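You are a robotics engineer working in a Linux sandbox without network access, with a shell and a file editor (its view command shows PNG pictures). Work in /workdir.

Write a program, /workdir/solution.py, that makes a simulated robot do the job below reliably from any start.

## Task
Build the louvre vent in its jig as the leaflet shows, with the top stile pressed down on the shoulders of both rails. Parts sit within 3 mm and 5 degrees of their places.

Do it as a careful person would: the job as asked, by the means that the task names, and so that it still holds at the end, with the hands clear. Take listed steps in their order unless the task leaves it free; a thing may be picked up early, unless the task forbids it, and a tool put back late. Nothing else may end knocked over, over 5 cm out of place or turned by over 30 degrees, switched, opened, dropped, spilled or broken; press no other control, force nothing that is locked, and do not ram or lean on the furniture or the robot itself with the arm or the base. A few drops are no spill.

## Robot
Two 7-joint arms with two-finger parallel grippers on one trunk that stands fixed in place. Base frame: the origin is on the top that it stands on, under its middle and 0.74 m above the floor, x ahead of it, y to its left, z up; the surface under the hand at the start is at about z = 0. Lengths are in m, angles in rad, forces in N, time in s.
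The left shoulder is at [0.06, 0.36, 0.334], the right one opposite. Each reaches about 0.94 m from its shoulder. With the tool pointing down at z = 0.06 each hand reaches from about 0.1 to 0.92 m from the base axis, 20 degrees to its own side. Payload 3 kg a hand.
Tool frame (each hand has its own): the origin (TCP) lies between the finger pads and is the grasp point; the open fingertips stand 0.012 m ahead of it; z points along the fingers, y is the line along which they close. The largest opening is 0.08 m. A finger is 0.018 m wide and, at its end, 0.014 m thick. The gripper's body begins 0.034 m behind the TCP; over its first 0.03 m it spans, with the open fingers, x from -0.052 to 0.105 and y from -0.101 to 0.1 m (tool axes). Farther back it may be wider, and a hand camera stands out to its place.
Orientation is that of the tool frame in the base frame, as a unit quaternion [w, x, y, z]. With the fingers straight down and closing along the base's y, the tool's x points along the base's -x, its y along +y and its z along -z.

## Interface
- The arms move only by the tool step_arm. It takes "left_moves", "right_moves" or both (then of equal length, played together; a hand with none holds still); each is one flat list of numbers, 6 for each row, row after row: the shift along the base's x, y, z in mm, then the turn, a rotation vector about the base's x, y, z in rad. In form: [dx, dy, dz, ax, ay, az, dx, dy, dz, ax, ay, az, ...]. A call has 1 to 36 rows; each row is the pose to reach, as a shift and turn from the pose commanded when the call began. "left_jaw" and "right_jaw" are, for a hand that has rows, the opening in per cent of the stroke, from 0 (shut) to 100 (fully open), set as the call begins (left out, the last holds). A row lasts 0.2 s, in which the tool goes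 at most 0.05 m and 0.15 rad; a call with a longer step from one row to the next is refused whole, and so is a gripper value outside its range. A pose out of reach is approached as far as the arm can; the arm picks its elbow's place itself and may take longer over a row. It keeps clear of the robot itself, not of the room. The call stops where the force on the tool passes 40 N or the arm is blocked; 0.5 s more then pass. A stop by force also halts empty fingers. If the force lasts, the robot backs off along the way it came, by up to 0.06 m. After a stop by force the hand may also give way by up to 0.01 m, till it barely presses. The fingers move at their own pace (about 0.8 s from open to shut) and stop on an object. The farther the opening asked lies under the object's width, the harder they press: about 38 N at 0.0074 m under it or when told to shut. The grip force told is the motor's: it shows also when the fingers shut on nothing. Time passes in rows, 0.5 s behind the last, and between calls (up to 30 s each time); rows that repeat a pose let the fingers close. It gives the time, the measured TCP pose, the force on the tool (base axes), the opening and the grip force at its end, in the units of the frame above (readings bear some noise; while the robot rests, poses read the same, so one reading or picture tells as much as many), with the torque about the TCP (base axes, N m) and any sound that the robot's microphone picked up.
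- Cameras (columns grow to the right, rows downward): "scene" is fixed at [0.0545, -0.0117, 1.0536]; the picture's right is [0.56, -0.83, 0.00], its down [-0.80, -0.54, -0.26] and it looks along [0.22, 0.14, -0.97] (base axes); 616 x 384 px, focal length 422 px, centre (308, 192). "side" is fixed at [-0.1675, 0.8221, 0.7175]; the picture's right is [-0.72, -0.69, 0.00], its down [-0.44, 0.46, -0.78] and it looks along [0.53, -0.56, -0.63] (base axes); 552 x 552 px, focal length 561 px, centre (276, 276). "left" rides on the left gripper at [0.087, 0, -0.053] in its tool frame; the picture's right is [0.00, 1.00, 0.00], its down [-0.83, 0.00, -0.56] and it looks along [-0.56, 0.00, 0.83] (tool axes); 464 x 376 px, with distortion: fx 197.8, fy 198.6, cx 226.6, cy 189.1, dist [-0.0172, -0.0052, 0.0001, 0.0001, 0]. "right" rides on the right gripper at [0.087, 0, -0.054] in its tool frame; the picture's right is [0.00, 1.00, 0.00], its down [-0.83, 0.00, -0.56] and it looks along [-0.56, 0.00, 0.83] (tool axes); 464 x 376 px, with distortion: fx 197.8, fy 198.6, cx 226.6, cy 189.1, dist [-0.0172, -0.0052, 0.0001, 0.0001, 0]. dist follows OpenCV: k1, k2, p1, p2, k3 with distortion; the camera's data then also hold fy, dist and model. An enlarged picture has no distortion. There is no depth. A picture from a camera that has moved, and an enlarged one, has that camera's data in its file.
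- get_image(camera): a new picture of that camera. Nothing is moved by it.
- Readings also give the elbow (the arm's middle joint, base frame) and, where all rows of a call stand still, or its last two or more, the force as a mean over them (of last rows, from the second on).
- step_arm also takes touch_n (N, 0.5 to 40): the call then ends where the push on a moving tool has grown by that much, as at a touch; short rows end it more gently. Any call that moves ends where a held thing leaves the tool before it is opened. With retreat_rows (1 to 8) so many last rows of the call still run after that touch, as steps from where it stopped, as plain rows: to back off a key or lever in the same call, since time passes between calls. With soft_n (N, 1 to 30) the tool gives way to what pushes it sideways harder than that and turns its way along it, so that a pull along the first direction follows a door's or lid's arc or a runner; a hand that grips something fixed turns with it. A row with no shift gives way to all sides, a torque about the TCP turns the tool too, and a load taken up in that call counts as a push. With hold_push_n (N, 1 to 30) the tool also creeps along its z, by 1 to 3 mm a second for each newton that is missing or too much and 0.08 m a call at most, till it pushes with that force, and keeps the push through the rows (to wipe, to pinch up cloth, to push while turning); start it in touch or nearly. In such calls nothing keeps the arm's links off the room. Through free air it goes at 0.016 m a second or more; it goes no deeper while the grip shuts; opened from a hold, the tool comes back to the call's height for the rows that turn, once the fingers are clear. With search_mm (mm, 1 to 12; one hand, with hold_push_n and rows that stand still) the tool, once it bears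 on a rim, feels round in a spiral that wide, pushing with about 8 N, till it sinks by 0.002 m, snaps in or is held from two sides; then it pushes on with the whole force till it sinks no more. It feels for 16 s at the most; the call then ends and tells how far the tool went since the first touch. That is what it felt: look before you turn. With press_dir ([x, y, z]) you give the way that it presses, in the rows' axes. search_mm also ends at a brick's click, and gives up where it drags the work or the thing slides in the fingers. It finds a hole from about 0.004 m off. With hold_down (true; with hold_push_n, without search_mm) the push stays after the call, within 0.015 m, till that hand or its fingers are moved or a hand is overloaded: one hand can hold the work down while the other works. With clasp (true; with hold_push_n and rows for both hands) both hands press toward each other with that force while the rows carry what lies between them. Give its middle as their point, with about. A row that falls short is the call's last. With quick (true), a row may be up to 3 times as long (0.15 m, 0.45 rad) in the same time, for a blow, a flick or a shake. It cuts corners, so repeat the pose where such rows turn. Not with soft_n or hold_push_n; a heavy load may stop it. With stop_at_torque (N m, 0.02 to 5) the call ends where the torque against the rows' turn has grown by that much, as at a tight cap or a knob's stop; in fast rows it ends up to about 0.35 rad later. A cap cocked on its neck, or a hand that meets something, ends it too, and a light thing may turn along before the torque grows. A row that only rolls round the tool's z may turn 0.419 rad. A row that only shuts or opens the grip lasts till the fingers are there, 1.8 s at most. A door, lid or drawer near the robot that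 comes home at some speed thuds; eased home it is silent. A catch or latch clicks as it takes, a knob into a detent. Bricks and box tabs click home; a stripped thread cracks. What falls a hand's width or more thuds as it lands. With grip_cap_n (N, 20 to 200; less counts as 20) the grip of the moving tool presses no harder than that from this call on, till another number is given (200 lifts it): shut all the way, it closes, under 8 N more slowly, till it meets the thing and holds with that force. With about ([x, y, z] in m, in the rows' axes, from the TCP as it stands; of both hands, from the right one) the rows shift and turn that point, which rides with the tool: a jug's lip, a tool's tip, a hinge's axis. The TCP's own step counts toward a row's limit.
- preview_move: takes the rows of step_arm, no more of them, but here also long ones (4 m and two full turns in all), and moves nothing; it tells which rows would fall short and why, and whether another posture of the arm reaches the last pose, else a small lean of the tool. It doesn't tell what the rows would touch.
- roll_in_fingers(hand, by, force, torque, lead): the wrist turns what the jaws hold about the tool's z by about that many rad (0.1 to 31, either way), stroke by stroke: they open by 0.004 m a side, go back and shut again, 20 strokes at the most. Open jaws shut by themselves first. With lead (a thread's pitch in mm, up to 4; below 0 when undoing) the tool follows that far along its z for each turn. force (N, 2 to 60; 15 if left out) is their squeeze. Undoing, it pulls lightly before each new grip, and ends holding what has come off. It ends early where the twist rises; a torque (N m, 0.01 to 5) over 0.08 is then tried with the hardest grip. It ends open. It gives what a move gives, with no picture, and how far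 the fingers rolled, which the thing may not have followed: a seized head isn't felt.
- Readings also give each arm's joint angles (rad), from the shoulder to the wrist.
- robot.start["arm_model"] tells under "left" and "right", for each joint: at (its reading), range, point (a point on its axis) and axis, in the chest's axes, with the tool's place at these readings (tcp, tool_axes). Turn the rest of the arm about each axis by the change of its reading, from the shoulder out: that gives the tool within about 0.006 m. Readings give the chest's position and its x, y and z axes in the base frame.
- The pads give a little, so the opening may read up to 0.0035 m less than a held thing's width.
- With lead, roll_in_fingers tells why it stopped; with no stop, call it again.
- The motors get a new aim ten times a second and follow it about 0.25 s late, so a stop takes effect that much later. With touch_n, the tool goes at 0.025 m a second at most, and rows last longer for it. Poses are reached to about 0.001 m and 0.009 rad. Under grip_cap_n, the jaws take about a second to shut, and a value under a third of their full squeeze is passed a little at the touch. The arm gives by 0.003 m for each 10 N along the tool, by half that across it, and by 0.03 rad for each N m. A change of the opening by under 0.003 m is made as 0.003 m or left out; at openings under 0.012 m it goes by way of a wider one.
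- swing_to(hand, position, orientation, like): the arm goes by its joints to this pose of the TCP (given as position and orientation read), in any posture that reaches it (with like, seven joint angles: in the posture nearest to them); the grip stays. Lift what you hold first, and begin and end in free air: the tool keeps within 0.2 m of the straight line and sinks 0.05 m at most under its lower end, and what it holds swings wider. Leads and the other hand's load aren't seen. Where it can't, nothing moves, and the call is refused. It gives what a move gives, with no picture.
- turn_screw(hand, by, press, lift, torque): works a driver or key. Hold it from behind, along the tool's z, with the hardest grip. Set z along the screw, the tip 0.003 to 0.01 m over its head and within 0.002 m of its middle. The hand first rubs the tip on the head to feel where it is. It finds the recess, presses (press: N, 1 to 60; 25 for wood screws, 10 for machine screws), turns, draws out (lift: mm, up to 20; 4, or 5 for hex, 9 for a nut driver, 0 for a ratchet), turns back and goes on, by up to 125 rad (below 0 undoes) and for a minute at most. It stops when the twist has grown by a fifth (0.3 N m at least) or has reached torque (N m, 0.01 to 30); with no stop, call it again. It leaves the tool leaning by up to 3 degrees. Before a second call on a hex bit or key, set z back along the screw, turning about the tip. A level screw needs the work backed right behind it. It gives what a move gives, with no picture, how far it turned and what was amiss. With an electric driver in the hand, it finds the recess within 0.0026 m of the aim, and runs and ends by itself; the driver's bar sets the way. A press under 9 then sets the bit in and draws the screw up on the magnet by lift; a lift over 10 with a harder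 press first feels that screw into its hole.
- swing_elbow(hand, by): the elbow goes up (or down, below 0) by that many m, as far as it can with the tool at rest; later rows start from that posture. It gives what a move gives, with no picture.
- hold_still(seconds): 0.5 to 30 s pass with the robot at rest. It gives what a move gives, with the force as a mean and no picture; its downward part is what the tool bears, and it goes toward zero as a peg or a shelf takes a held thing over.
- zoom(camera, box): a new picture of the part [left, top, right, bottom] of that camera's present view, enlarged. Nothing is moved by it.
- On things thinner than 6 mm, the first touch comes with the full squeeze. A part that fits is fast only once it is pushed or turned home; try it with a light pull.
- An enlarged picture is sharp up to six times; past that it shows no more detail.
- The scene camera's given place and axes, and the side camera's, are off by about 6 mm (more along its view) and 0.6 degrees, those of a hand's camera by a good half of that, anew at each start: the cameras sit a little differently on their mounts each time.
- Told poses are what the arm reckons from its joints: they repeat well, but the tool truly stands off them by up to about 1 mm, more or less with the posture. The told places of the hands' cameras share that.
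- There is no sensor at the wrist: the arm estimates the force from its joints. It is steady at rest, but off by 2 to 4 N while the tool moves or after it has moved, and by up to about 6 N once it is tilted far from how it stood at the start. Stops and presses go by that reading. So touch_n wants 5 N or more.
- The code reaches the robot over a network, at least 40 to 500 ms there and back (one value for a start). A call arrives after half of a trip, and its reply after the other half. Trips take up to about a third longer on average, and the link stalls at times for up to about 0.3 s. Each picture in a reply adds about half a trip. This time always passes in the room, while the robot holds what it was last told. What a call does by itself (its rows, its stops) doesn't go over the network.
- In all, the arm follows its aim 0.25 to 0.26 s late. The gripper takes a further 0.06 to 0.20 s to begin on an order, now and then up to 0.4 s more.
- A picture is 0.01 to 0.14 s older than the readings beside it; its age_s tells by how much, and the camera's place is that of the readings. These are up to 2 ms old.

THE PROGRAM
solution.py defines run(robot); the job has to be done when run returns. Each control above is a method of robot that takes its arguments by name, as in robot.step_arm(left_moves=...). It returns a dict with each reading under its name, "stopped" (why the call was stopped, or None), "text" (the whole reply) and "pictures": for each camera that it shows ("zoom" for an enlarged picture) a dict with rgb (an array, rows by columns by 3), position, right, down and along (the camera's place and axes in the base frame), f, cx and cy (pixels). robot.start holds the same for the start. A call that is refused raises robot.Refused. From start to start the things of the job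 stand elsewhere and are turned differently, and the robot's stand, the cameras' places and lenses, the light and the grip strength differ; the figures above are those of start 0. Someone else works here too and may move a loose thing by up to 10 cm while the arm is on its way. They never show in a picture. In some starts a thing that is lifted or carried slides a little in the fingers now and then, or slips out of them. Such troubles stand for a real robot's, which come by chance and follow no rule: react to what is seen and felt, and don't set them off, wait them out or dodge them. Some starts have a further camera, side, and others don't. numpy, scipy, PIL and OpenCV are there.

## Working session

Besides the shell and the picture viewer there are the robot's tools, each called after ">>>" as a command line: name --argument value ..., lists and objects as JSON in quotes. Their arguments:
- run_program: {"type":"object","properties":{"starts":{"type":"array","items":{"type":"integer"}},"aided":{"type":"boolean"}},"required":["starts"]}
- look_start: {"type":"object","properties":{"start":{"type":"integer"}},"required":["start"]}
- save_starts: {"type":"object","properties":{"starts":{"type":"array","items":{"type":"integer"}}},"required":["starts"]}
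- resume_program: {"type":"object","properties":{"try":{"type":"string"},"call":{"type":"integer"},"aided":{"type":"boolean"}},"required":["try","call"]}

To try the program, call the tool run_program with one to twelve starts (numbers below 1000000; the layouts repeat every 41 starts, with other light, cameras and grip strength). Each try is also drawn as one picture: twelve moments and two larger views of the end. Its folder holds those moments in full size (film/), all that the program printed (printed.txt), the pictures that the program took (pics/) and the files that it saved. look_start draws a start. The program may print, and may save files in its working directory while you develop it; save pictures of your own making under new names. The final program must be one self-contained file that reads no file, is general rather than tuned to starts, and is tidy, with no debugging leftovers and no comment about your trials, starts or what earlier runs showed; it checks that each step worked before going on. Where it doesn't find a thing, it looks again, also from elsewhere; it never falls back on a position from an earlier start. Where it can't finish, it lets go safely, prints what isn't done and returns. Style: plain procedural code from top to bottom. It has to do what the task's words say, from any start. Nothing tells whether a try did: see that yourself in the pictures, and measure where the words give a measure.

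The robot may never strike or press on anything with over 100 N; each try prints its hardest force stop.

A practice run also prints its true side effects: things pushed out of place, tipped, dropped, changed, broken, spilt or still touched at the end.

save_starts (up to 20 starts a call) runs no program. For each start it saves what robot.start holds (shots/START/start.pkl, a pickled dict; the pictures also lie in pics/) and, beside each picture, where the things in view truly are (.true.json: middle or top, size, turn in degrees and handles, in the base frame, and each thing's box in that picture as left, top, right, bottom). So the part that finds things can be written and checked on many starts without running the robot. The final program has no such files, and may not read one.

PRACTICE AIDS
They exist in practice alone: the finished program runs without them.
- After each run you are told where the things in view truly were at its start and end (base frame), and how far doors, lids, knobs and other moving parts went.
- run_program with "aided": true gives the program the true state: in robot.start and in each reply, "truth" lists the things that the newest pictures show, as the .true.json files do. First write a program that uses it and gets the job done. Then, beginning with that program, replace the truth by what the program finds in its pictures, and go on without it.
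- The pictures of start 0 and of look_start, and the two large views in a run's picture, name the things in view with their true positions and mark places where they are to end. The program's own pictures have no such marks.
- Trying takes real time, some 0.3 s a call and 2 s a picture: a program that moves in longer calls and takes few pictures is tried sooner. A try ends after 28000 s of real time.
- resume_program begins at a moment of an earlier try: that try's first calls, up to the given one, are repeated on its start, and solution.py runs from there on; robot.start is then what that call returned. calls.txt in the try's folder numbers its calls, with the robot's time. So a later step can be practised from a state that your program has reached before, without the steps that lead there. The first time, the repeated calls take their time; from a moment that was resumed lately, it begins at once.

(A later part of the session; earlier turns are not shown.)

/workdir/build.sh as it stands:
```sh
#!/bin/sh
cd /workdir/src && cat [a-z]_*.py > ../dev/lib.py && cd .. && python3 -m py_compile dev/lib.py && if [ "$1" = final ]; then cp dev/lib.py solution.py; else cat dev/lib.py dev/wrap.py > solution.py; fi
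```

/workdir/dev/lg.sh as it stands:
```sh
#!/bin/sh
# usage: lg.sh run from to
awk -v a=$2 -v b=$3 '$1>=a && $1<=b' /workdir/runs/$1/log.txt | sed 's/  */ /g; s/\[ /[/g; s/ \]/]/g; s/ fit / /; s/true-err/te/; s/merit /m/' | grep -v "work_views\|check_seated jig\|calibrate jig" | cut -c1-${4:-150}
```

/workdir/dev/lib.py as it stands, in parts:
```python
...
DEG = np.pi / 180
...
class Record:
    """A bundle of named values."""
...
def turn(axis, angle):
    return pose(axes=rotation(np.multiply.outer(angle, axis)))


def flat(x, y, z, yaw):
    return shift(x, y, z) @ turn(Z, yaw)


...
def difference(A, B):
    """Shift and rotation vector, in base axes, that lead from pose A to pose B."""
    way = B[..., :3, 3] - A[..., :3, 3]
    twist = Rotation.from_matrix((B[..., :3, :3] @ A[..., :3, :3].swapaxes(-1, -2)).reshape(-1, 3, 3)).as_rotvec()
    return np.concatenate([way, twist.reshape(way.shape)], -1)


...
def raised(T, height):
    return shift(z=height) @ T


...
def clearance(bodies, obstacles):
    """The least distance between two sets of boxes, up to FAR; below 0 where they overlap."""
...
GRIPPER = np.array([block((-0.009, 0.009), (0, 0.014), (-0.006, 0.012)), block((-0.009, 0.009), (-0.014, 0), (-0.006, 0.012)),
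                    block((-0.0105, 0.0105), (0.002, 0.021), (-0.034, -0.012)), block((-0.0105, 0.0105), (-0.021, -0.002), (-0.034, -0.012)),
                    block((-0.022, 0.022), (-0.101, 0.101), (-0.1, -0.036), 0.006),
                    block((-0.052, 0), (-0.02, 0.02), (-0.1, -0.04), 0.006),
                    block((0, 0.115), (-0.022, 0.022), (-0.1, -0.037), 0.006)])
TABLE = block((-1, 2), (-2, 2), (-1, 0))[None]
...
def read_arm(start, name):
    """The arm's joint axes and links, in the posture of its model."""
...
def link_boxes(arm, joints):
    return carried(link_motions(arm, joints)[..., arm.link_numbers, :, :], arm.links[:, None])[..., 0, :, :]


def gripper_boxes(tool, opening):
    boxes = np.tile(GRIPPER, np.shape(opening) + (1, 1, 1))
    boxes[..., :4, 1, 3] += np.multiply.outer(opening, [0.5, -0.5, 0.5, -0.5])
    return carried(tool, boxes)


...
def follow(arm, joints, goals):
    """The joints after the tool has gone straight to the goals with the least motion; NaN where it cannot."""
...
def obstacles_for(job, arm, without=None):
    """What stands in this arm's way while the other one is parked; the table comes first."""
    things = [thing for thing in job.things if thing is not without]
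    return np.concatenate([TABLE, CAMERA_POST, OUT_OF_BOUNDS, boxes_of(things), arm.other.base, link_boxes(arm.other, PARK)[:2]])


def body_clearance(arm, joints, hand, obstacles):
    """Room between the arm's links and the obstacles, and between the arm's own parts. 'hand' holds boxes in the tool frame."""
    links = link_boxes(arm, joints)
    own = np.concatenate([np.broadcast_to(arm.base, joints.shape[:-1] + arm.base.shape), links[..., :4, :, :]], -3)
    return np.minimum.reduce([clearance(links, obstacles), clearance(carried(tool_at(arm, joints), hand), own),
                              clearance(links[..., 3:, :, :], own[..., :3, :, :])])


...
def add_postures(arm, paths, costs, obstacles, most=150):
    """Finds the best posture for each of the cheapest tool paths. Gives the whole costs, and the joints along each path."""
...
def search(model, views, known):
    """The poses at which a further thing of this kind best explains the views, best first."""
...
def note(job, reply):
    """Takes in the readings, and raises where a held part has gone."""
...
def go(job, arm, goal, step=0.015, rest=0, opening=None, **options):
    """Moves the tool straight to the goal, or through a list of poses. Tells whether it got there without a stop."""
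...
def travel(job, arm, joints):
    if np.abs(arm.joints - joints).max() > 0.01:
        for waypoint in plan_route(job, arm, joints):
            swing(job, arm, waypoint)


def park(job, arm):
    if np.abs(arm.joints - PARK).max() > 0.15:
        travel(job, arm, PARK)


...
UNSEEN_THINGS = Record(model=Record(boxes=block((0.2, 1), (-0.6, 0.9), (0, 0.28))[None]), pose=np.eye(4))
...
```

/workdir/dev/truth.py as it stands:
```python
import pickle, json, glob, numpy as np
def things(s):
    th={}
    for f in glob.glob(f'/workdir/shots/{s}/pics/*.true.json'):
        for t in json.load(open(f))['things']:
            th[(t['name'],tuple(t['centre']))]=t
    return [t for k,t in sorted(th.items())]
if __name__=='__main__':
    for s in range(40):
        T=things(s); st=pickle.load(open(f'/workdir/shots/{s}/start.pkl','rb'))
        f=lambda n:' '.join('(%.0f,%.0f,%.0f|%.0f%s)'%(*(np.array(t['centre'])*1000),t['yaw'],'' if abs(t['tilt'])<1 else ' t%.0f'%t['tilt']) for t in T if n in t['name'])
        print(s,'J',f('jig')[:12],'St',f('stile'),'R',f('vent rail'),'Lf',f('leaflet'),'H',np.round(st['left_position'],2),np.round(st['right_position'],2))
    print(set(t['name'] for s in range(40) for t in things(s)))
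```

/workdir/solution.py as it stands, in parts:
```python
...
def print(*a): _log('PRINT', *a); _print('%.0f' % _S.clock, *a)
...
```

```bash
cd /workdir && ls runs | tail -20 && ls runs/017_start0 | head -30 && cat dev/world.py && dev/lg.sh 017_start0 0 2000 170 | sed -n '60,140p'
```

```text
012_start0
012_start12
012_start16
012_start20
012_start21
012_start27
012_start31
012_start33
012_start38
012_start5
012_start8
012_start9
013_start38
014_start38
015_start38
016_start38
017_start0
017_start20
017_start33
017_start38
calls.txt
f001_calibrate_jig.jpg
f002_calibrate_jig.jpg
f003_calibrate_jig.jpg
f004_calibrate_jig.jpg
f005_calibrate_jig.jpg
f006_calibrate_jig.jpg
f007_calibrate_jig.jpg
f008_calibrate_jig.jpg
f009_study.jpg
f010_look_again_stile.jpg
f011_work_views_jig.jpg
f012_measure_load_stile.jpg
f013_measure_load_stile.jpg
f014_check_seated_jig.jpg
f015_check_seated_jig.jpg
f016_check_seated_stile.jpg
f017_look_again_slat.jpg
f018_measure_load_slat.jpg
f019_measure_load_slat.jpg
f020_check_seated_slat.jpg
f021_look_again_slat.jpg
f022_measure_load_slat.jpg
f023_measure_load_slat.jpg
f024_check_seated_slat.jpg
f025_look_again_slat.jpg
f026_measure_load_slat.jpg
f027_measure_load_slat.jpg
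f028_check_seated_slat.jpg
f029_look_again_slat.jpg
from lib import *
import pickle
from truth import things
def down(x,y,z,yaw=0,tilt=0): return flat(x,y,z,yaw*DEG)@turn(Y,tilt*DEG)@pose(axes=np.diag([-1.,1,-1]))
def thing(m,T): return Record(model=m,pose=T,placed=False)
def true_things(s):
    T=things(s); out=[]
    sl=np.array([t['centre'] for t in T if 'slat' in t['name']])
    c=(sl.max(0)+sl.min(0))/2
    jx=round((c[0]-0.075-0.135)/0.05)*0.05+0.135; jy=round((c[1]+0.3)/0.05)*0.05
    out+=[thing(JIG,flat(jx,jy,0,90*DEG)),thing(RACK,flat(jx+0.075,jy-0.3,0,0)),thing(STAND,flat(jx+0.075,jy+0.29,0,0))]
    for t in T:
        x,y,z=t['centre']; yaw=t['yaw']*DEG
        if 'leaflet' in t['name']: out.append(thing(LEAFLET,flat(x,y,0,yaw+90*DEG)@shift(-0.0965)@LEAFLET.rest))
        if 'stile' in t['name']: out.append(thing(STILE,flat(x,y,z,yaw)))
        if 'rail' in t['name']: out.append(thing(RAIL,flat(x,y,z,yaw)@turn(X,t['tilt']*DEG)))
        if 'slat' in t['name']: out.append(thing(SLAT,flat(x,y,z,yaw)))
    return out
def world(s):
    st=pickle.load(open(f'/workdir/shots/{s}/start.pkl','rb'))
    arms=[read_arm(st,h) for h in ('left','right')]; arms[0].other,arms[1].other=arms[1],arms[0]
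    for a,sg in zip(arms,(1,-1)):
        a.joints=PARK
    th=true_things(s)
    return Record(arms=arms,things=th,jig=th[0])
 457.0 measure_load slat f040 out 0.91 n 155 m82 d [0.2 1.3 -0.2] [0.5 0.1 0.] te [-0.4 1.5 0.3]
 463.3 feel left F 18 short 9.8 at [335.4 74.1 161.4] force [0.9 1.2 0.] load [335.4 75.3 90.9]
 467.5 check_seated slat f041 out 0.94 n 170 m96 d [-0.6 -0. -0.2] [0.4 -0.6 0.3] te [-0.4 1.3 -0.3]
 467.5 study rail
 473.9 measure rail f042 out 0.98 m298 [277.8 420.8 16.6] up [0. 1. -0.] te [-0.2 -0.2 -0.4]
 473.9 pick right rail at [277.8 420.8 16.6] grip [0. 11. -40.] z[0. -1. 0.] y[1. 0. 0.] cost 6.8
 487.8 look_again rail f043 out 0.95 n 132 m105 d [1.1 -0.4 0.3] [0.3 -0.1 -0.] te [0.8 -0.6 -0.2]
 499.9 PRINT the right hand did not get hold of the rail
 499.9 study rail
 514.5 measure rail f044 out 0.00 m-49 [278.8 420.4 16.8] up [-0. 1. 0.] te [93.8 22.4 -0.2]
 514.5 PRINT the rail is not where it was
 524.6 found (1 s) rail [185. 399. 18.] missing []
 524.6 study rail
 531.8 measure rail f045 out 0.96 m225 [184.8 398. 16.7] up [-0. 1. 0.] te [-0.2 -0. -0.3]
 531.8 study rail
 539.6 measure rail f046 out 0.98 m254 [286.6 608.7 16.4] up [-0. 1. 0.] te [-0.4 0.7 -0.6]
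 539.6 pick left rail at [286.6 608.7 16.4] grip [0. 2.9 -40.] z[0. -1. 0.3] y[-1. 0. 0.] cost 6.8
 547.4 look_again rail f047 out 0.97 n 96 m72 d [0.1 -0.7 0.9] [0. 0. 0.] te [-0.3 0. 0.3]
 557.8 hand_over left rail grip [0. 0. 69.] z[0. 0. -1.] y[0. 1. 0.] cost 5.2
 571.1 measure_load rail f048 out 0.92 n 299 m176 d [-1. 0.4 -0.3] [-0. -0.1 -0.4] te [-0.6 1.2 -0.8]
 589.7 put right the rails cost 0.5
 595.1 measure_load rail f049 out 0.97 n 172 m142 d [-0.1 -0.8 0.8] [-0.3 0.1 0.] te [0.5 0.4 0.5]
 598.6 measure_load rail f052 out 0.97 n 175 m124 d [0.1 0.4 0.1] [0.4 0.1 0.] te [0.3 0.9 0.1]
 605.4 feel right F 18 short 9.1 at [335.6 263. 159.3] force [-1. -1.6 0.7] load [336. 262.9 90.8]
 609.8 check_seated rail f054 out 0.95 n 253 m150 d [-0.2 -0. -0.4] [0. -0.1 0.5] te [0.8 0.3 -0.7]
 609.8 drag right rail [38.9 38.9 0.] cost 14.3
 628.6 look_again rail f055 out 0.96 n 113 m107 d [1. -0.3 -0.3] [0.2 0.2 -0.4] te [0.8 -0.3 -0.6]
 633.0 feel right F 6 short 27.0 at [200.5 350.5 67.5] force [-1.8 -1.3 0.5] load 
 652.8 found (1 s) rail [185. 398. 17.] missing []
 652.8 study rail
 660.5 measure rail f056 out 0.94 m337 [185. 398.1 16.5] up [-0. 1. -0.] te [-0. 0.1 -0.5]
 660.5 drag right rail [38.9 38.9 0.] cost 14.3
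 687.7 look_again rail f057 out 0.96 n 113 m107 d [0.7 -0.4 -0.3] [0.1 0.1 -0.2] te [0.7 -0.2 -0.8]
 692.1 feel right F 6 short 28.7 at [200.4 351. 69.] force [-0.7 -1.3 0.1] load 
 711.4 found (1 s) rail [185. 398. 16.] missing []
 711.4 study rail
 717.2 measure rail f058 out 0.95 m248 [184.7 398.2 16.6] up [-0. 1. -0.] te [-0.3 0.2 -0.4]
 717.2 drag right rail [-0. -190. 0.] cost 5.3
 735.4 PRINT no free way for the right arm
 735.4 drag right rail [-0. -190. 0.] cost 5.3
 751.9 PRINT no free way for the right arm
 751.9 drag right rail [-0. -190. 0.] cost 5.3
 769.4 PRINT no free way for the right arm
 769.4 drag right rail [-0. -190. 0.] cost 5.3
 797.1 look_again rail f059 out 0.98 n 158 m154 d [1.3 -0. -0.1] [0.3 0. -0.2] te [1. 0.2 -0.5]
 800.1 feel right F 8.0 short 5.9 at [200.4 342. 81.9] force [0.5 -0.6 0.3] load 
 801.0 feel right F 6 short 42.0 at [200.6 341.9 81.9] force [0.6 -0.7 0.3] load 
 819.4 found (1 s) rail [185. 398. 16.] missing []
 819.4 study rail
 827.4 measure rail f060 out 0.96 m292 [185.2 398.1 16.8] up [-0. 1. -0.] te [0.2 0.1 -0.2]
 827.4 drag right rail [69.3 28.7 0.] cost 11.9
 853.1 look_again rail f061 out 0.96 n 138 m130 d [0.7 -0.2 -0.2] [0. 0.1 -0.1] te [0.9 -0.1 -0.4]
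 855.6 feel right F 8.0 short 15.8 at [202.9 368.2 91.7] force [-0.8 -1.6 0.9] load 
 856.7 feel right F 6 short 52.0 at [203. 368.2 91.9] force [-0.8 -1.6 0.9] load 
 876.4 found (1 s) rail [185. 398. 17.] missing []
 876.4 study rail
 884.6 measure rail f062 out 0.97 m237 [185. 397.8 16.4] up [-0. 1. -0.] te [0. -0.2 -0.6]
 884.6 drag right rail [38.9 38.9 0.] cost 14.3
 911.7 look_again rail f063 out 0.95 n 115 m109 d [1. 0.2 -0.2] [0.1 0.2 -0.3] te [1. -0.1 -0.8]
 917.0 feel right F 6 short 26.4 at [200.8 350.5 66.6] force [-0.9 -1.4 0.7] load 
 936.9 found (1 s) rail [186. 398. 17.] missing []
 936.9 study rail
 944.1 measure rail f064 out 0.95 m246 [184.8 398.1 16.5] up [0. 1. -0.] te [-0.2 0.1 -0.5]
 944.1 drag right rail [38.9 38.9 0.] cost 14.3
 969.6 look_again rail f065 out 0.96 n 113 m108 d [1.1 -0.6 -0.2] [0.3 0.2 -0.5] te [0.9 -0.5 -0.7]
 974.1 feel right F 6 short 25.8 at [200.9 349.9 66.] force [-1. -0.6 1.5] load 
 993.1 found (1 s) rail [185. 398. 16.] missing []
 993.1 study rail
 999.5 measure rail f066 out 0.96 m258 [185. 398.3 16.6] up [-0. 1. -0.] te [0. 0.3 -0.4]
 999.5 drag right rail [69.3 28.7 0.] cost 12.0
1026.1 look_again rail f067 out 0.96 n 137 m130 d [0.6 -0.7 -0.1] [0.1 0.2 -0.1] te [0.6 -0.4 -0.5]
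1028.4 feel right F 8.0 short 15.5 at [202.6 368.2 91.3] force [-0.7 -1.4 0.6] load 
1029.5 feel right F 6 short 50.5 at [202.6 368.3 90.2] force [-1.2 -1.3 1.8] load 
1051.0 found (1 s) rail [185. 398. 16.] missing []
1051.0 study rail
1059.0 measure rail f068 out 0.93 m265 [185. 398. 16.5] up [-0. 1. 0.] te [-0. -0. -0.5]
1059.0 drag right rail [38.9 38.9 0.] cost 14.3
1083.3 look_again rail f069 out 0.96 n 113 m107 d [0.9 -0.3 0.] [0.3 0.2 -0.3] te [0.9 -0.3 -0.5]
1087.9 feel right F 6 short 25.9 at [200.7 350.9 66.4] force [-1.3 -0.5 1.1] load 
1105.6 found (2 s) rail [185. 398. 16.] missing []
1105.6 study rail
```

```bash
cd /workdir && dev/lg.sh 017_start38 0 2000 150 | head -150
```

```text
 2.9 survey False
 27.0 found (28 s) missing []
 97.8 found (25 s) slat rack [311. -150. 0.]; slat [269. -98. 85.]; slat [353. -150. 85.]; slat [269. -204. 84.]; slat [353. -200. 84.]; slat [269. -1
 97.8 calibrated jig [234.9 150. 0.] [array([2.6, 0.1, 3.5, -0.3, 4.3, 2.6]), array([1.8, -2.8, -0.7, 3.6, 0.7, 1.2])]
 97.8 study stile
 129.3 measure stile f009 out 0.97 m263 [339.2 130.1 11.6] up [-0. 0. 1.] te [1.2 -0.9 -0.4]
 129.3 pick right stile at [339.2 130.1 11.6] grip [0. 0. 14.] z[0. 0. -1.] y[0. -1. 0.] cost 1.3
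 137.7 look_again stile f010 out 0.96 n 100 m129 d [0.2 0.7 0.6] [-0.2 0. 0.1] te [1.4 -0.2 0.3]
 148.5 put right the bottom stile cost 0.7
 152.3 measure_load stile f012 out 0.98 n 151 m214 d [0.7 0.1 -0.] [0.3 0. 0.3] te [0.6 -0.4 -0.1]
 157.0 measure_load stile f013 out 0.98 n 149 m215 d [-0.3 -0.1 0.2] [-0.3 -0. -0.] te [0.2 -0.3 -0.4]
 162.9 feel right F 18 short 9.2 at [235.3 150.1 37.5] force [-1.2 0.8 1.3] load [235. 150.3 24.2]
 167.4 check_seated stile f016 out 0.96 n 154 m239 d [-0.2 0.4 -0.4] [-0.2 0.2 0.1] te [-0.4 0.4 -0.2]
 167.4 pick right slat at [268.9 -98.2 85.] grip [0. 0. 71.] z[0. 0. -1.] y[1. 0. 0.] cost 1.5
 175.5 look_again slat f017 out 0.92 n 137 m102 d [-0.4 3. -0.4] [-1.3 -0.3 -0.] te [0.5 0.8 -0.4]
 186.3 put right slat 1 cost 0.7
 190.6 measure_load slat f018 out 0.80 n 210 m120 d [-0.4 0.8 1.] [-0.7 1.1 -0.] te [-0.1 0.2 -1.]
 194.6 measure_load slat f019 out 0.77 n 179 m102 d [-0.5 0.1 -0.5] [-0.1 0. -0.] te [-0.2 0.2 -1.1]
 202.0 feel right F 18 short 8.8 at [233.7 224.6 160.8] force [-1.5 2.7 0.9] load [234.8 226.1 90.4]
 206.8 check_seated slat f020 out 0.84 n 254 m149 d [-0.9 -0.9 -2.2] [0.4 -0.8 0.2] te [-0.8 -0.5 -2.6]
 206.8 pick right slat at [352.9 -98.4 85.1] grip [0. 0. 71.] z[0. 0. -1.] y[1. 0. 0.] cost 1.2
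 215.4 look_again slat f021 out 0.91 n 125 m103 d [-0. 0.3 -2.] [0.7 0.3 0.1] te [0.8 1.9 -2.]
 226.3 put right slat 2 cost 0.9
 230.4 measure_load slat f022 out 0.96 n 174 m126 d [-1.2 -0.3 1.3] [0.3 0.1 -0.] te [0.8 1.1 -0.8]
 234.2 measure_load slat f023 out 0.96 n 153 m72 d [-1. 0.2 0.6] [0.2 0.1 -0.] te [-0.7 0.7 -0.3]
 241.3 feel right F 18 short 8.9 at [236.7 196.4 159.8] force [0.8 0.2 2.2] load [234.9 195.4 90.6]
 245.8 check_seated slat f024 out 0.93 n 217 m119 d [-0.4 -0.4 -0.4] [0.2 -0.2 -0.2] te [-0.1 1. -0.8]
 245.8 pick right slat at [268.6 -150. 85.1] grip [0. 0. 72.9] z[0. 0.3 -1.] y[1. 0. 0.] cost 2.4
 253.1 look_again slat f025 out 0.98 n 199 m174 d [0.1 2.5 -1.4] [-0.8 0.2 0.1] te [0.7 0.5 -1.4]
 263.7 put right slat 3 cost 1.2
 267.2 measure_load slat f026 out 0.95 n 211 m139 d [-1.3 0.1 0.6] [0.1 0.4 -0.] te [0.8 0.9 -0.9]
 271.1 measure_load slat f027 out 0.98 n 171 m99 d [-1.6 0.8 -0.3] [-0.2 0.9 -0.] te [-0.1 0.2 -0.9]
 278.2 feel right F 18 short 7.9 at [236.2 165.4 162.] force [-1.2 1.7 3.5] load [235. 165.6 89.7]
 282.6 check_seated slat f028 out 0.96 n 251 m144 d [0. -0.1 -0.8] [0.2 -0.3 0.1] te [-0.4 0.3 -1.1]
 282.6 pick right slat at [353.3 -149.8 85.3] grip [0. 0. 71.] z[0. 0. -1.] y[1. 0. 0.] cost 1.3
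 291.1 look_again slat f029 out 0.97 n 121 m107 d [-0.6 2.6 -1.5] [-1.2 0.3 0.1] te [0.7 0.8 -1.2]
 302.0 put right slat 4 cost 0.9
 306.3 measure_load slat f030 out 0.98 n 183 m116 d [-0.8 -0.4 0.4] [0.1 -0. -0.] te [0.4 0.4 -0.5]
 310.1 measure_load slat f031 out 0.95 n 157 m88 d [-2. 0.3 0.1] [-0.4 0.7 -0.] te [-0.4 -0.1 -0.8]
 317.1 feel right F 18 short 8.4 at [236.9 136.5 160.8] force [0.4 -0.5 0.9] load [234.7 136.1 90.2]
 321.7 check_seated slat f032 out 0.95 n 208 m113 d [0.1 -0.2 -0.5] [-0. 0. -0.] te [-1.1 0.2 -0.7]
 321.7 pick left slat at [268.7 -203.8 84.4] grip [0. 0. 71.] z[0. 0. -1.] y[-1. 0. 0.] cost 2.1
 339.1 look_again slat f033 out 0.96 n 137 m116 d [-1. -0.9 -1.] [0.5 0.5 0.1] te [-0.4 -0.6 -1.6]
 350.4 put left slat 5 cost 1.7
 355.3 measure_load slat f034 out 0.98 n 160 m123 d [0.9 0.3 0.3] [0.4 -0.2 -0.] te [-0.6 -0.3 -0.3]
 359.1 measure_load slat f035 out 0.95 n 146 m100 d [0.4 0.3 0.4] [0.4 0.1 -0.] te [0.1 0.2 -0.1]
 366.1 feel left F 18 short 9.0 at [234.9 105.3 161.] force [-0.1 -1.9 1.8] load [234.9 105.5 90.9]
 370.6 check_seated slat f036 out 0.95 n 166 m113 d [0.2 -0.1 -0.3] [0.2 0.3 -0.] te [-0.7 -0.7 -0.3]
 370.6 pick left slat at [353.2 -200.2 84.4] grip [0. 0. 71.] z[0. 0. -1.] y[-1. 0. 0.] cost 1.5
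 379.6 look_again slat f037 out 0.97 n 137 m125 d [-1.7 -1.2 -1.2] [0.3 0.6 0.2] te [-0.5 -1.4 -1.8]
 390.3 put left slat 6 cost 1.4
 394.8 measure_load slat f038 out 0.97 n 161 m127 d [0.9 -0.5 0.9] [0.3 -0.2 -0.] te [-0. -0.8 -0.3]
 398.8 measure_load slat f039 out 0.90 n 150 m94 d [0.8 0.1 -0.1] [0.4 -0. -0.] te [-0.6 -0.7 -1.1]
 405.9 feel left F 18 short 8.4 at [235.7 75.5 160.9] force [-0.9 -1.2 1.1] load [235.7 75.1 90.3]
 410.3 check_seated slat f040 out 0.95 n 164 m113 d [-1. -1.4 -0.5] [1.3 -0.7 -0.4] te [-0.7 0. -0.5]
 410.3 study rail
 418.5 measure rail f041 out 0.98 m290 [423.3 375.6 16.9] up [-0. 1. 0.] te [-0.7 -0.4 -0.1]
 418.5 pick left rail at [423.3 375.6 16.9] grip [0. 1. 0.] z[0. -1. 0.] y[-1. 0. 0.] cost 6.2
 427.1 look_again rail f042 out 0.97 n 104 m80 d [0.6 0.4 -0.4] [-0.1 -0.1 -0.] te [-0. 0. -0.5]
 437.5 hand_over left rail grip [0. -5. -71.] z[0. 0. 1.] y[1. 0. 0.] cost 5.3
 450.2 measure_load rail f043 out 0.90 n 337 m174 d [0.1 0.1 -0.1] [0. 0. -0.1] te [-0.7 -0.2 -0.5]
 471.1 put right the rails cost 0.7
 476.9 measure_load rail f045 out 0.91 n 172 m98 d [-0.5 0.4 1.6] [0.1 -0.2 -0.] te [0.8 0.3 -0.4]
 480.8 measure_load rail f046 out 0.92 n 180 m99 d [0. 0.9 -0.6] [0.1 -0.1 0.] te [0.1 0.1 0.2]
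 488.1 feel right F 18 short 9.7 at [240.4 261.6 161.] force [-0.4 2.9 1.5] load [234.6 262.3 91.1]
 493.3 check_seated rail f049 out 0.88 n 310 m155 d [0.7 0.1 0.2] [0. -0.4 0.2] te [-0.5 0.5 0.3]
 493.3 study rail
 505.3 measure rail f050 out 0.98 m252 [189.5 446.4 18.4] up [-1. 0. -0.] te [-0.5 0.4 0.4]
 505.3 pick left rail at [189.5 446.4 18.4] grip [-14.9 0. -40.] z[0.9 0. 0.5] y[0. -1. 0.] cost 10.6
 514.0 look_again rail f051 out 0.97 n 90 m59 d [0. 0.3 0.5] [0. -0.1 -0.] te [-0.5 0.6 0.8]
 524.7 hand_over left rail grip [0. 0. 69.] z[0. 0. -1.] y[0. 1. 0.] cost 6.0
 543.5 measure_load rail f052 out 0.74 n 317 m154 d [-0.9 -0.6 -3.2] [-0.2 -0.1 0.2] te [-1.3 -0.8 -2.9]
 562.3 put right the rails cost 0.6
 568.7 measure_load rail f054 out 0.96 n 188 m133 d [0.4 -0.7 0.6] [-0. -0.2 -0.] te [0.1 0.4 0.2]
 572.5 measure_load rail f056 out 0.94 n 170 m129 d [-0.1 0.1 0.5] [-0.3 0.1 0.] te [0.4 0.4 0.7]
 579.3 feel right F 18 short 9.6 at [235.7 38.7 159.7] force [-0.6 1.1 -0.2] load [235.3 38.2 91.7]
 584.0 check_seated rail f058 out 0.93 n 264 m159 d [0.1 -0.3 -0.2] [0.2 -0.3 0.2] te [0.7 0.1 0.5]
 584.0 study stile
 591.0 measure stile f059 out 0.90 m273 [407.9 172.4 12.1] up [-0. 0. 1.] te [0.9 0.4 0.1]
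 591.0 pick right stile at [407.9 172.4 12.1] grip [0. 0. 14.] z[0. 0. -1.] y[0. 1. 0.] cost 1.5
 599.8 look_again stile f060 out 0.95 n 102 m133 d [0.1 -0.5 0.2] [-0.1 0. 0.2] te [1. -0.1 0.3]
 610.5 put right the top stile cost 0.6
 614.9 measure_load stile f063 out 0.98 n 120 m167 d [0.2 0.3 -0.1] [0.1 0. 0.2] te [0.7 -0.1 0.5]
 618.7 measure_load stile f066 out 0.98 n 151 m202 d [0.2 -0.3 -0.4] [-0.1 0. 0.1] te [1.1 -0.6 0.6]
 625.6 feel right F 18 short 9.4 at [235. 151.3 172.2] force [-1.3 1. 2.7] load [235.2 151.1 158.2]
 630.2 check_seated stile f069 out 0.92 n 206 m255 d [0.9 -0.4 0.5] [0.1 0. 0.1] te [0.5 -0. 0.7]
 636.0 PRINT []
 636.0 PRINT cpu 118 s real 1072 s calls 280
```

```bash
cd /workdir && head -5 runs/017_start0/calls.txt | cut -c1-300; grep -n " 63[0-9]\.\| 62[89]\." runs/017_start0/calls.txt | cut -c1-500 | head -20; ls runs/017_start0 | grep -v "^f0\|^f1\|views"; ls runs/017_start0/film
```

```text
1 1.1 s step_arm
2 2.6 s step_arm
3 7.0 s swing_to
4 8.3 s swing_to
5 8.6 s zoom
284:284 628.6 s swing_to
285:285 628.8 s zoom
286:286 631.5 s step_arm
287:287 633.0 s step_arm
288:288 636.8 s step_arm
calls.txt
film
film.png
log.txt
pics
printed.txt
solution.py
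00_0s.png
01_66s.png
02_132s.png
03_194s.png
04_273s.png
05_386s.png
06_537s.png
07_769s.png
08_1075s.png
09_1267s.png
10_1482s.png
11_1698s.png
```

```bash
cd /workdir && cat > dev/probe_self.py <<'EOF'

def run(robot):
    np.seterr(all="ignore")
    np.set_printoptions(precision=3, suppress=True, linewidth=200)
    arms = [read_arm(robot.start, name) for name in ("left", "right")]
    arms[0].other, arms[1].other = arms[1], arms[0]
    job = Record(robot=robot, arms=arms, things=[UNSEEN_THINGS], jig=None, calibrated=False, last_seen=None, random=np.random.default_rng(0))
    note(job, robot.start)
    for arm in arms:
        arm.aim = arm.told
        go(job, arm, raised(arm.aim, 0.4 - arm.aim[2, 3]), step=0.04)
    for arm in arms:
        park(job, arm)
    first = True
    for arm in arms[::-1]:
        for yaw in (0, 90, 180, 270):
            for side in (0.36, -0.36):
                tool = flat(0.33, side * 0.95, 0.36, yaw * DEG) @ turn(Y, np.pi)
                costs, joints = add_postures(arm, np.array([[tool, tool]]), np.zeros(1), obstacles_for(job, arm))
                if not np.isfinite(costs[0]):
                    print(arm.name, yaw, side, 'no posture'); continue
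                try:
                    travel(job, arm, joints[0, 0])
                except Exception as e:
                    print(e); continue
                rows = [flat(0.33, side, 0.2, yaw * DEG) @ turn(Y, np.pi), flat(0.33, side, 0.04, yaw * DEG) @ turn(Y, np.pi)] + [flat(x, side, 0.04, yaw * DEG) @ turn(Y, np.pi) for x in np.arange(0.32, 0.10, -0.01)]
                r = robot.preview_move(**{arm.name + '_moves': (difference(arm.aim, np.array(rows)) * [1000, 1000, 1000, 1, 1, 1]).ravel().tolist()})
                print('----', arm.name, yaw, side)
                print(r['text'][:1500] if first else r['text'][:500]); first = False
                js = arm.joints; out = []
                for T in rows:
                    js = follow(arm, js, T)
                    if not np.isfinite(js).all(): break
                    ob = np.concatenate([arm.other.base[:1]])
                    out.append('%.2f:h%.0f/l%.0f/o%.0f' % (T[0, 3], 1000 * clearance(gripper_boxes(T, 0.08), ob if side * arm.points[0, 1] < 0 else arm.base[:1]), 1000 * clearance(link_boxes(arm, js)[2:], np.concatenate([arm.other.base, link_boxes(arm.other, arm.other.joints)])), 1000 * body_clearance(arm, js, GRIPPER[4:], TABLE)))
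                print(' '.join('%d=%s' % (k + 1, o) for k, o in enumerate(out)))
        park(job, arm)
EOF
./build.sh && cat dev/lib.py dev/probe_self.py > solution.py
```

```text
(no output)
```

>>> run_program --starts '[38]' --aided true

```text
start 38: the program ran to its end; ended at 120 s after 52 calls; force stops 0; side effects: none; picture: runs/018_start38/film.png
truly, at the start (base frame, m): slotted stile middle [0.338, 0.131, 0.012], turned -87.0 degrees; slotted stile middle [0.407, 0.172, 0.012], turned -85.0 degrees; vent rail middle [0.424, 0.376, 0.017], turned 23.0 degrees; vent rail middle [0.19, 0.446, 0.018], turned 2.0 degrees; louvre slat middle [0.268, -0.096, 0.085], turned 0.0 degrees; louvre slat middle [0.268, -0.148, 0.085], turned 0.0 degrees; louvre slat middle [0.268, -0.204, 0.085], turned 0.0 degrees; louvre slat middle [0.352, -0.1, 0.085], turned 0.0 degrees; louvre slat middle [0.352, -0.148, 0.085], turned 0.0 degrees; louvre slat middle [0.352, -0.2, 0.085], turned 0.0 degrees; leaflet middle [0.584, 0.15, 0.133], turned -90.0 degrees
truly, at the end (base frame, m): slotted stile middle [0.338, 0.131, 0.012], turned -87.0 degrees; slotted stile middle [0.407, 0.172, 0.012], turned -85.0 degrees; vent rail middle [0.424, 0.376, 0.017], turned 23.0 degrees; vent rail middle [0.19, 0.446, 0.018], turned 2.0 degrees; louvre slat middle [0.268, -0.096, 0.085], turned 0.0 degrees; louvre slat middle [0.268, -0.148, 0.085], turned 0.0 degrees; louvre slat middle [0.268, -0.204, 0.085], turned 0.0 degrees; louvre slat middle [0.352, -0.1, 0.085], turned 0.0 degrees; louvre slat middle [0.352, -0.148, 0.085], turned 0.0 degrees; louvre slat middle [0.352, -0.2, 0.085], turned 0.0 degrees
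63 12=0.23:h30/l30/o-72 13=0.22:h22/l30/o-80 14=0.21:h12/l30/o-88 15=0.20:h2/l30/o-96 16=0.19:h-8/l30/o-104 17=0.18:h-18/l30/o-112 18=0.17:h-28/l30/o-120 19=0.16:h-38/l30/o-129 20=0.15:h-48/l30/o-133 21=0.14:h-58/l30/o-133 22=0.13:h-68/l30/o-133 23=0.12:h-78/l30/o-134 24=0.11:h-88/l30/o-136
---- left 180 -0.36
left hand would fall short: row 14, 15, 16, 17, 18, 19, 20, 21, 22, 23, 24 (row 14: the arm would meet the robot's body; short by 0.004 m and 0.0 rad; no clear posture reaches the last pose from here)
1=0.33:h30/l30/o30 2=0.33:h30/l30/o30 3=0.32:h30/l30/o30 4=0.31:h30/l30/o30 5=0.30:h30/l26/o30 6=0.29:h30/l19/o30 7=0.28:h30/l11/o30 8=0.27:h30/l4/o30 9=0.26:h30/l-3/o30 10=0.25:h30/l-9/o30 11=0.24:h30/l-15/o30 12=0.23:h30/l-21/o30 13=0.22:h22/l-27/o30 14=0.21:h12/l-32/o30 15=0.20:h2/l-36/o30 16=0.19:h-8/l-40/o30 17=0.18:h-18/l-43/o30 18=0.17:h-28/l-45/o30 19=0.16:h-38/l-47/o30 20=0.15:h-48/l-50/o30 21=0.14:h-58/l-60/o30 22=0.13:h-68/l-70/o30 23=0.12:h-78/l-80/o30 24=0.11:h-88/l-90/o30
---- left 270 0.36
left hand would fall short: row 9, 10, 11, 12, 13, 14, 15, 16, 17, 18, 19, 20, 21, 22, 23, 24 (row 9: the arm would meet the robot's body; short by 0.006 m and 0.0 rad; no clear posture reaches the last pose from here)
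1=0.33:h30/l30/o30 2=0.33:h30/l30/o20 3=0.32:h30/l30/o5 4=0.31:h30/l30/o-10 5=0.30:h30/l30/o-23 6=0.29:h30/l30/o-31 7=0.28:h30/l30/o-39 8=0.27:h23/l30/o-47 9=0.26:h13/l30/o-55 10=0.25:h3/l30/o-63 11=0.24:h-7/l30/o-71 12=0.23:h-17/l30/o-79 13=0.22:h-27/l30/o-87 14=0.21:h-37/l30/o-95 15=0.20:h-47/l30/o-103 16=0.19:h-57/l30/o-111 17=0.18:h-67/l30/o-119 18=0.17:h-77/l30/o-127 19=0.16:h-87/l30/o-135 20=0.15:h-97/l30/o-143 21=0.14:h-107/l30/o-144 22=0.13:h-108/l30/o-144 23=0.12:h-108/l30/o-144 24=0.11:h-108/l30/o-144
---- left 270 -0.36
left hand would fall short: row 9, 10, 11, 12, 13, 14, 15, 16, 17, 18, 19, 20, 21, 22, 23, 24 (row 9: the arm would meet the robot's body; short by 0.006 m and 0.0 rad; no clear posture reaches the last pose from here)
1=0.33:h30/l30/o30 2=0.33:h30/l30/o30 3=0.32:h30/l30/o30 4=0.31:h30/l30/o30 5=0.30:h30/l30/o30 6=0.29:h30/l28/o30 7=0.28:h30/l21/o30 8=0.27:h23/l15/o30 9=0.26:h13/l8/o30 10=0.25:h3/l2/o30 11=0.24:h-7/l-4/o30 12=0.23:h-17/l-10/o30 13=0.22:h-27/l-20/o30 14=0.21:h-37/l-30/o30 15=0.20:h-47/l-40/o30 16=0.19:h-57/l-50/o30 17=0.18:h-67/l-60/o30 18=0.17:h-77/l-70/o30 19=0.16:h-87/l-80/o30 20=0.15:h-97/l-90/o30 21=0.14:h-107/l-100/o30 22=0.13:h-108/l-110/o30 23=0.12:h-108/l-120/o30 24=0.11:h-108/l-120/o30
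```

```bash
cd /workdir && python3 - <<'EOF'
import re
t=open('runs/018_start38/printed.txt').read()
for blk in t.split('---- ')[1:]:
    L=blk.strip().split('\n')
    m=re.search(r'\(row (\d+): ([^)]*)\)',L[1])
    row=int(m.group(1)) if m else None
    e=dict(x.split('=') for x in L[2].split() if '=' in x)
    print(L[0], '|', m.group(2)[:70] if m else L[1][:80], '|', e.get(str(row)))
EOF
```

```text
right 0 0.36 | the arm would meet the robot's body; short by 0.011 m and 0.0 rad; no  | 0.26:h-1/l-0/o30
right 0 -0.36 | the arm would meet the robot's body; short by 0.012 m and 0.0 rad; no  | 0.26:h-1/l30/o-35
right 90 0.36 | the arm would meet the robot's body; short by 0.006 m and 0.0 rad; no  | 0.26:h13/l8/o30
right 90 -0.36 | the arm would meet the robot's body; short by 0.006 m and 0.0 rad; no  | 0.26:h13/l30/o-37
right 180 0.36 | the arm would meet the robot's body; short by 0.01 m and 0.0 rad; no c | 0.21:h12/l-32/o30
right 180 -0.36 | the arm would meet the robot's body; short by 0.131 m and 0.0 rad; no  | 0.33:h30/l30/o25
right 270 0.36 | the arm would meet the robot's body; short by 0.013 m and 0.0 rad; no  | 0.25:h3/l10/o30
right 270 -0.36 | the arm would meet the robot's body; short by 0.004 m and 0.0 rad; no  | None
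left 0 0.36 | the arm would meet the robot's body; short by 0.011 m and 0.0 rad; no  | 0.26:h-1/l30/o-46
left 0 -0.36 | the arm would meet the robot's body; short by 0.011 m and 0.0 rad; no  | 0.26:h-1/l0/o30
left 90 0.36 | the arm would meet the robot's body; short by 0.012 m and 0.0 rad; no  | None
left 90 -0.36 | the arm would meet the robot's body; short by 0.013 m and 0.0 rad; no  | 0.25:h3/l10/o30
left 180 0.36 | the arm would meet the robot's body; short by 0.131 m and 0.0 rad; no  | 0.33:h30/l30/o29
left 180 -0.36 | the arm would meet the robot's body; short by 0.004 m and 0.0 rad; no  | 0.21:h12/l-32/o30
left 270 0.36 | the arm would meet the robot's body; short by 0.006 m and 0.0 rad; no  | 0.26:h13/l30/o-55
left 270 -0.36 | the arm would meet the robot's body; short by 0.006 m and 0.0 rad; no  | 0.26:h13/l8/o30
```

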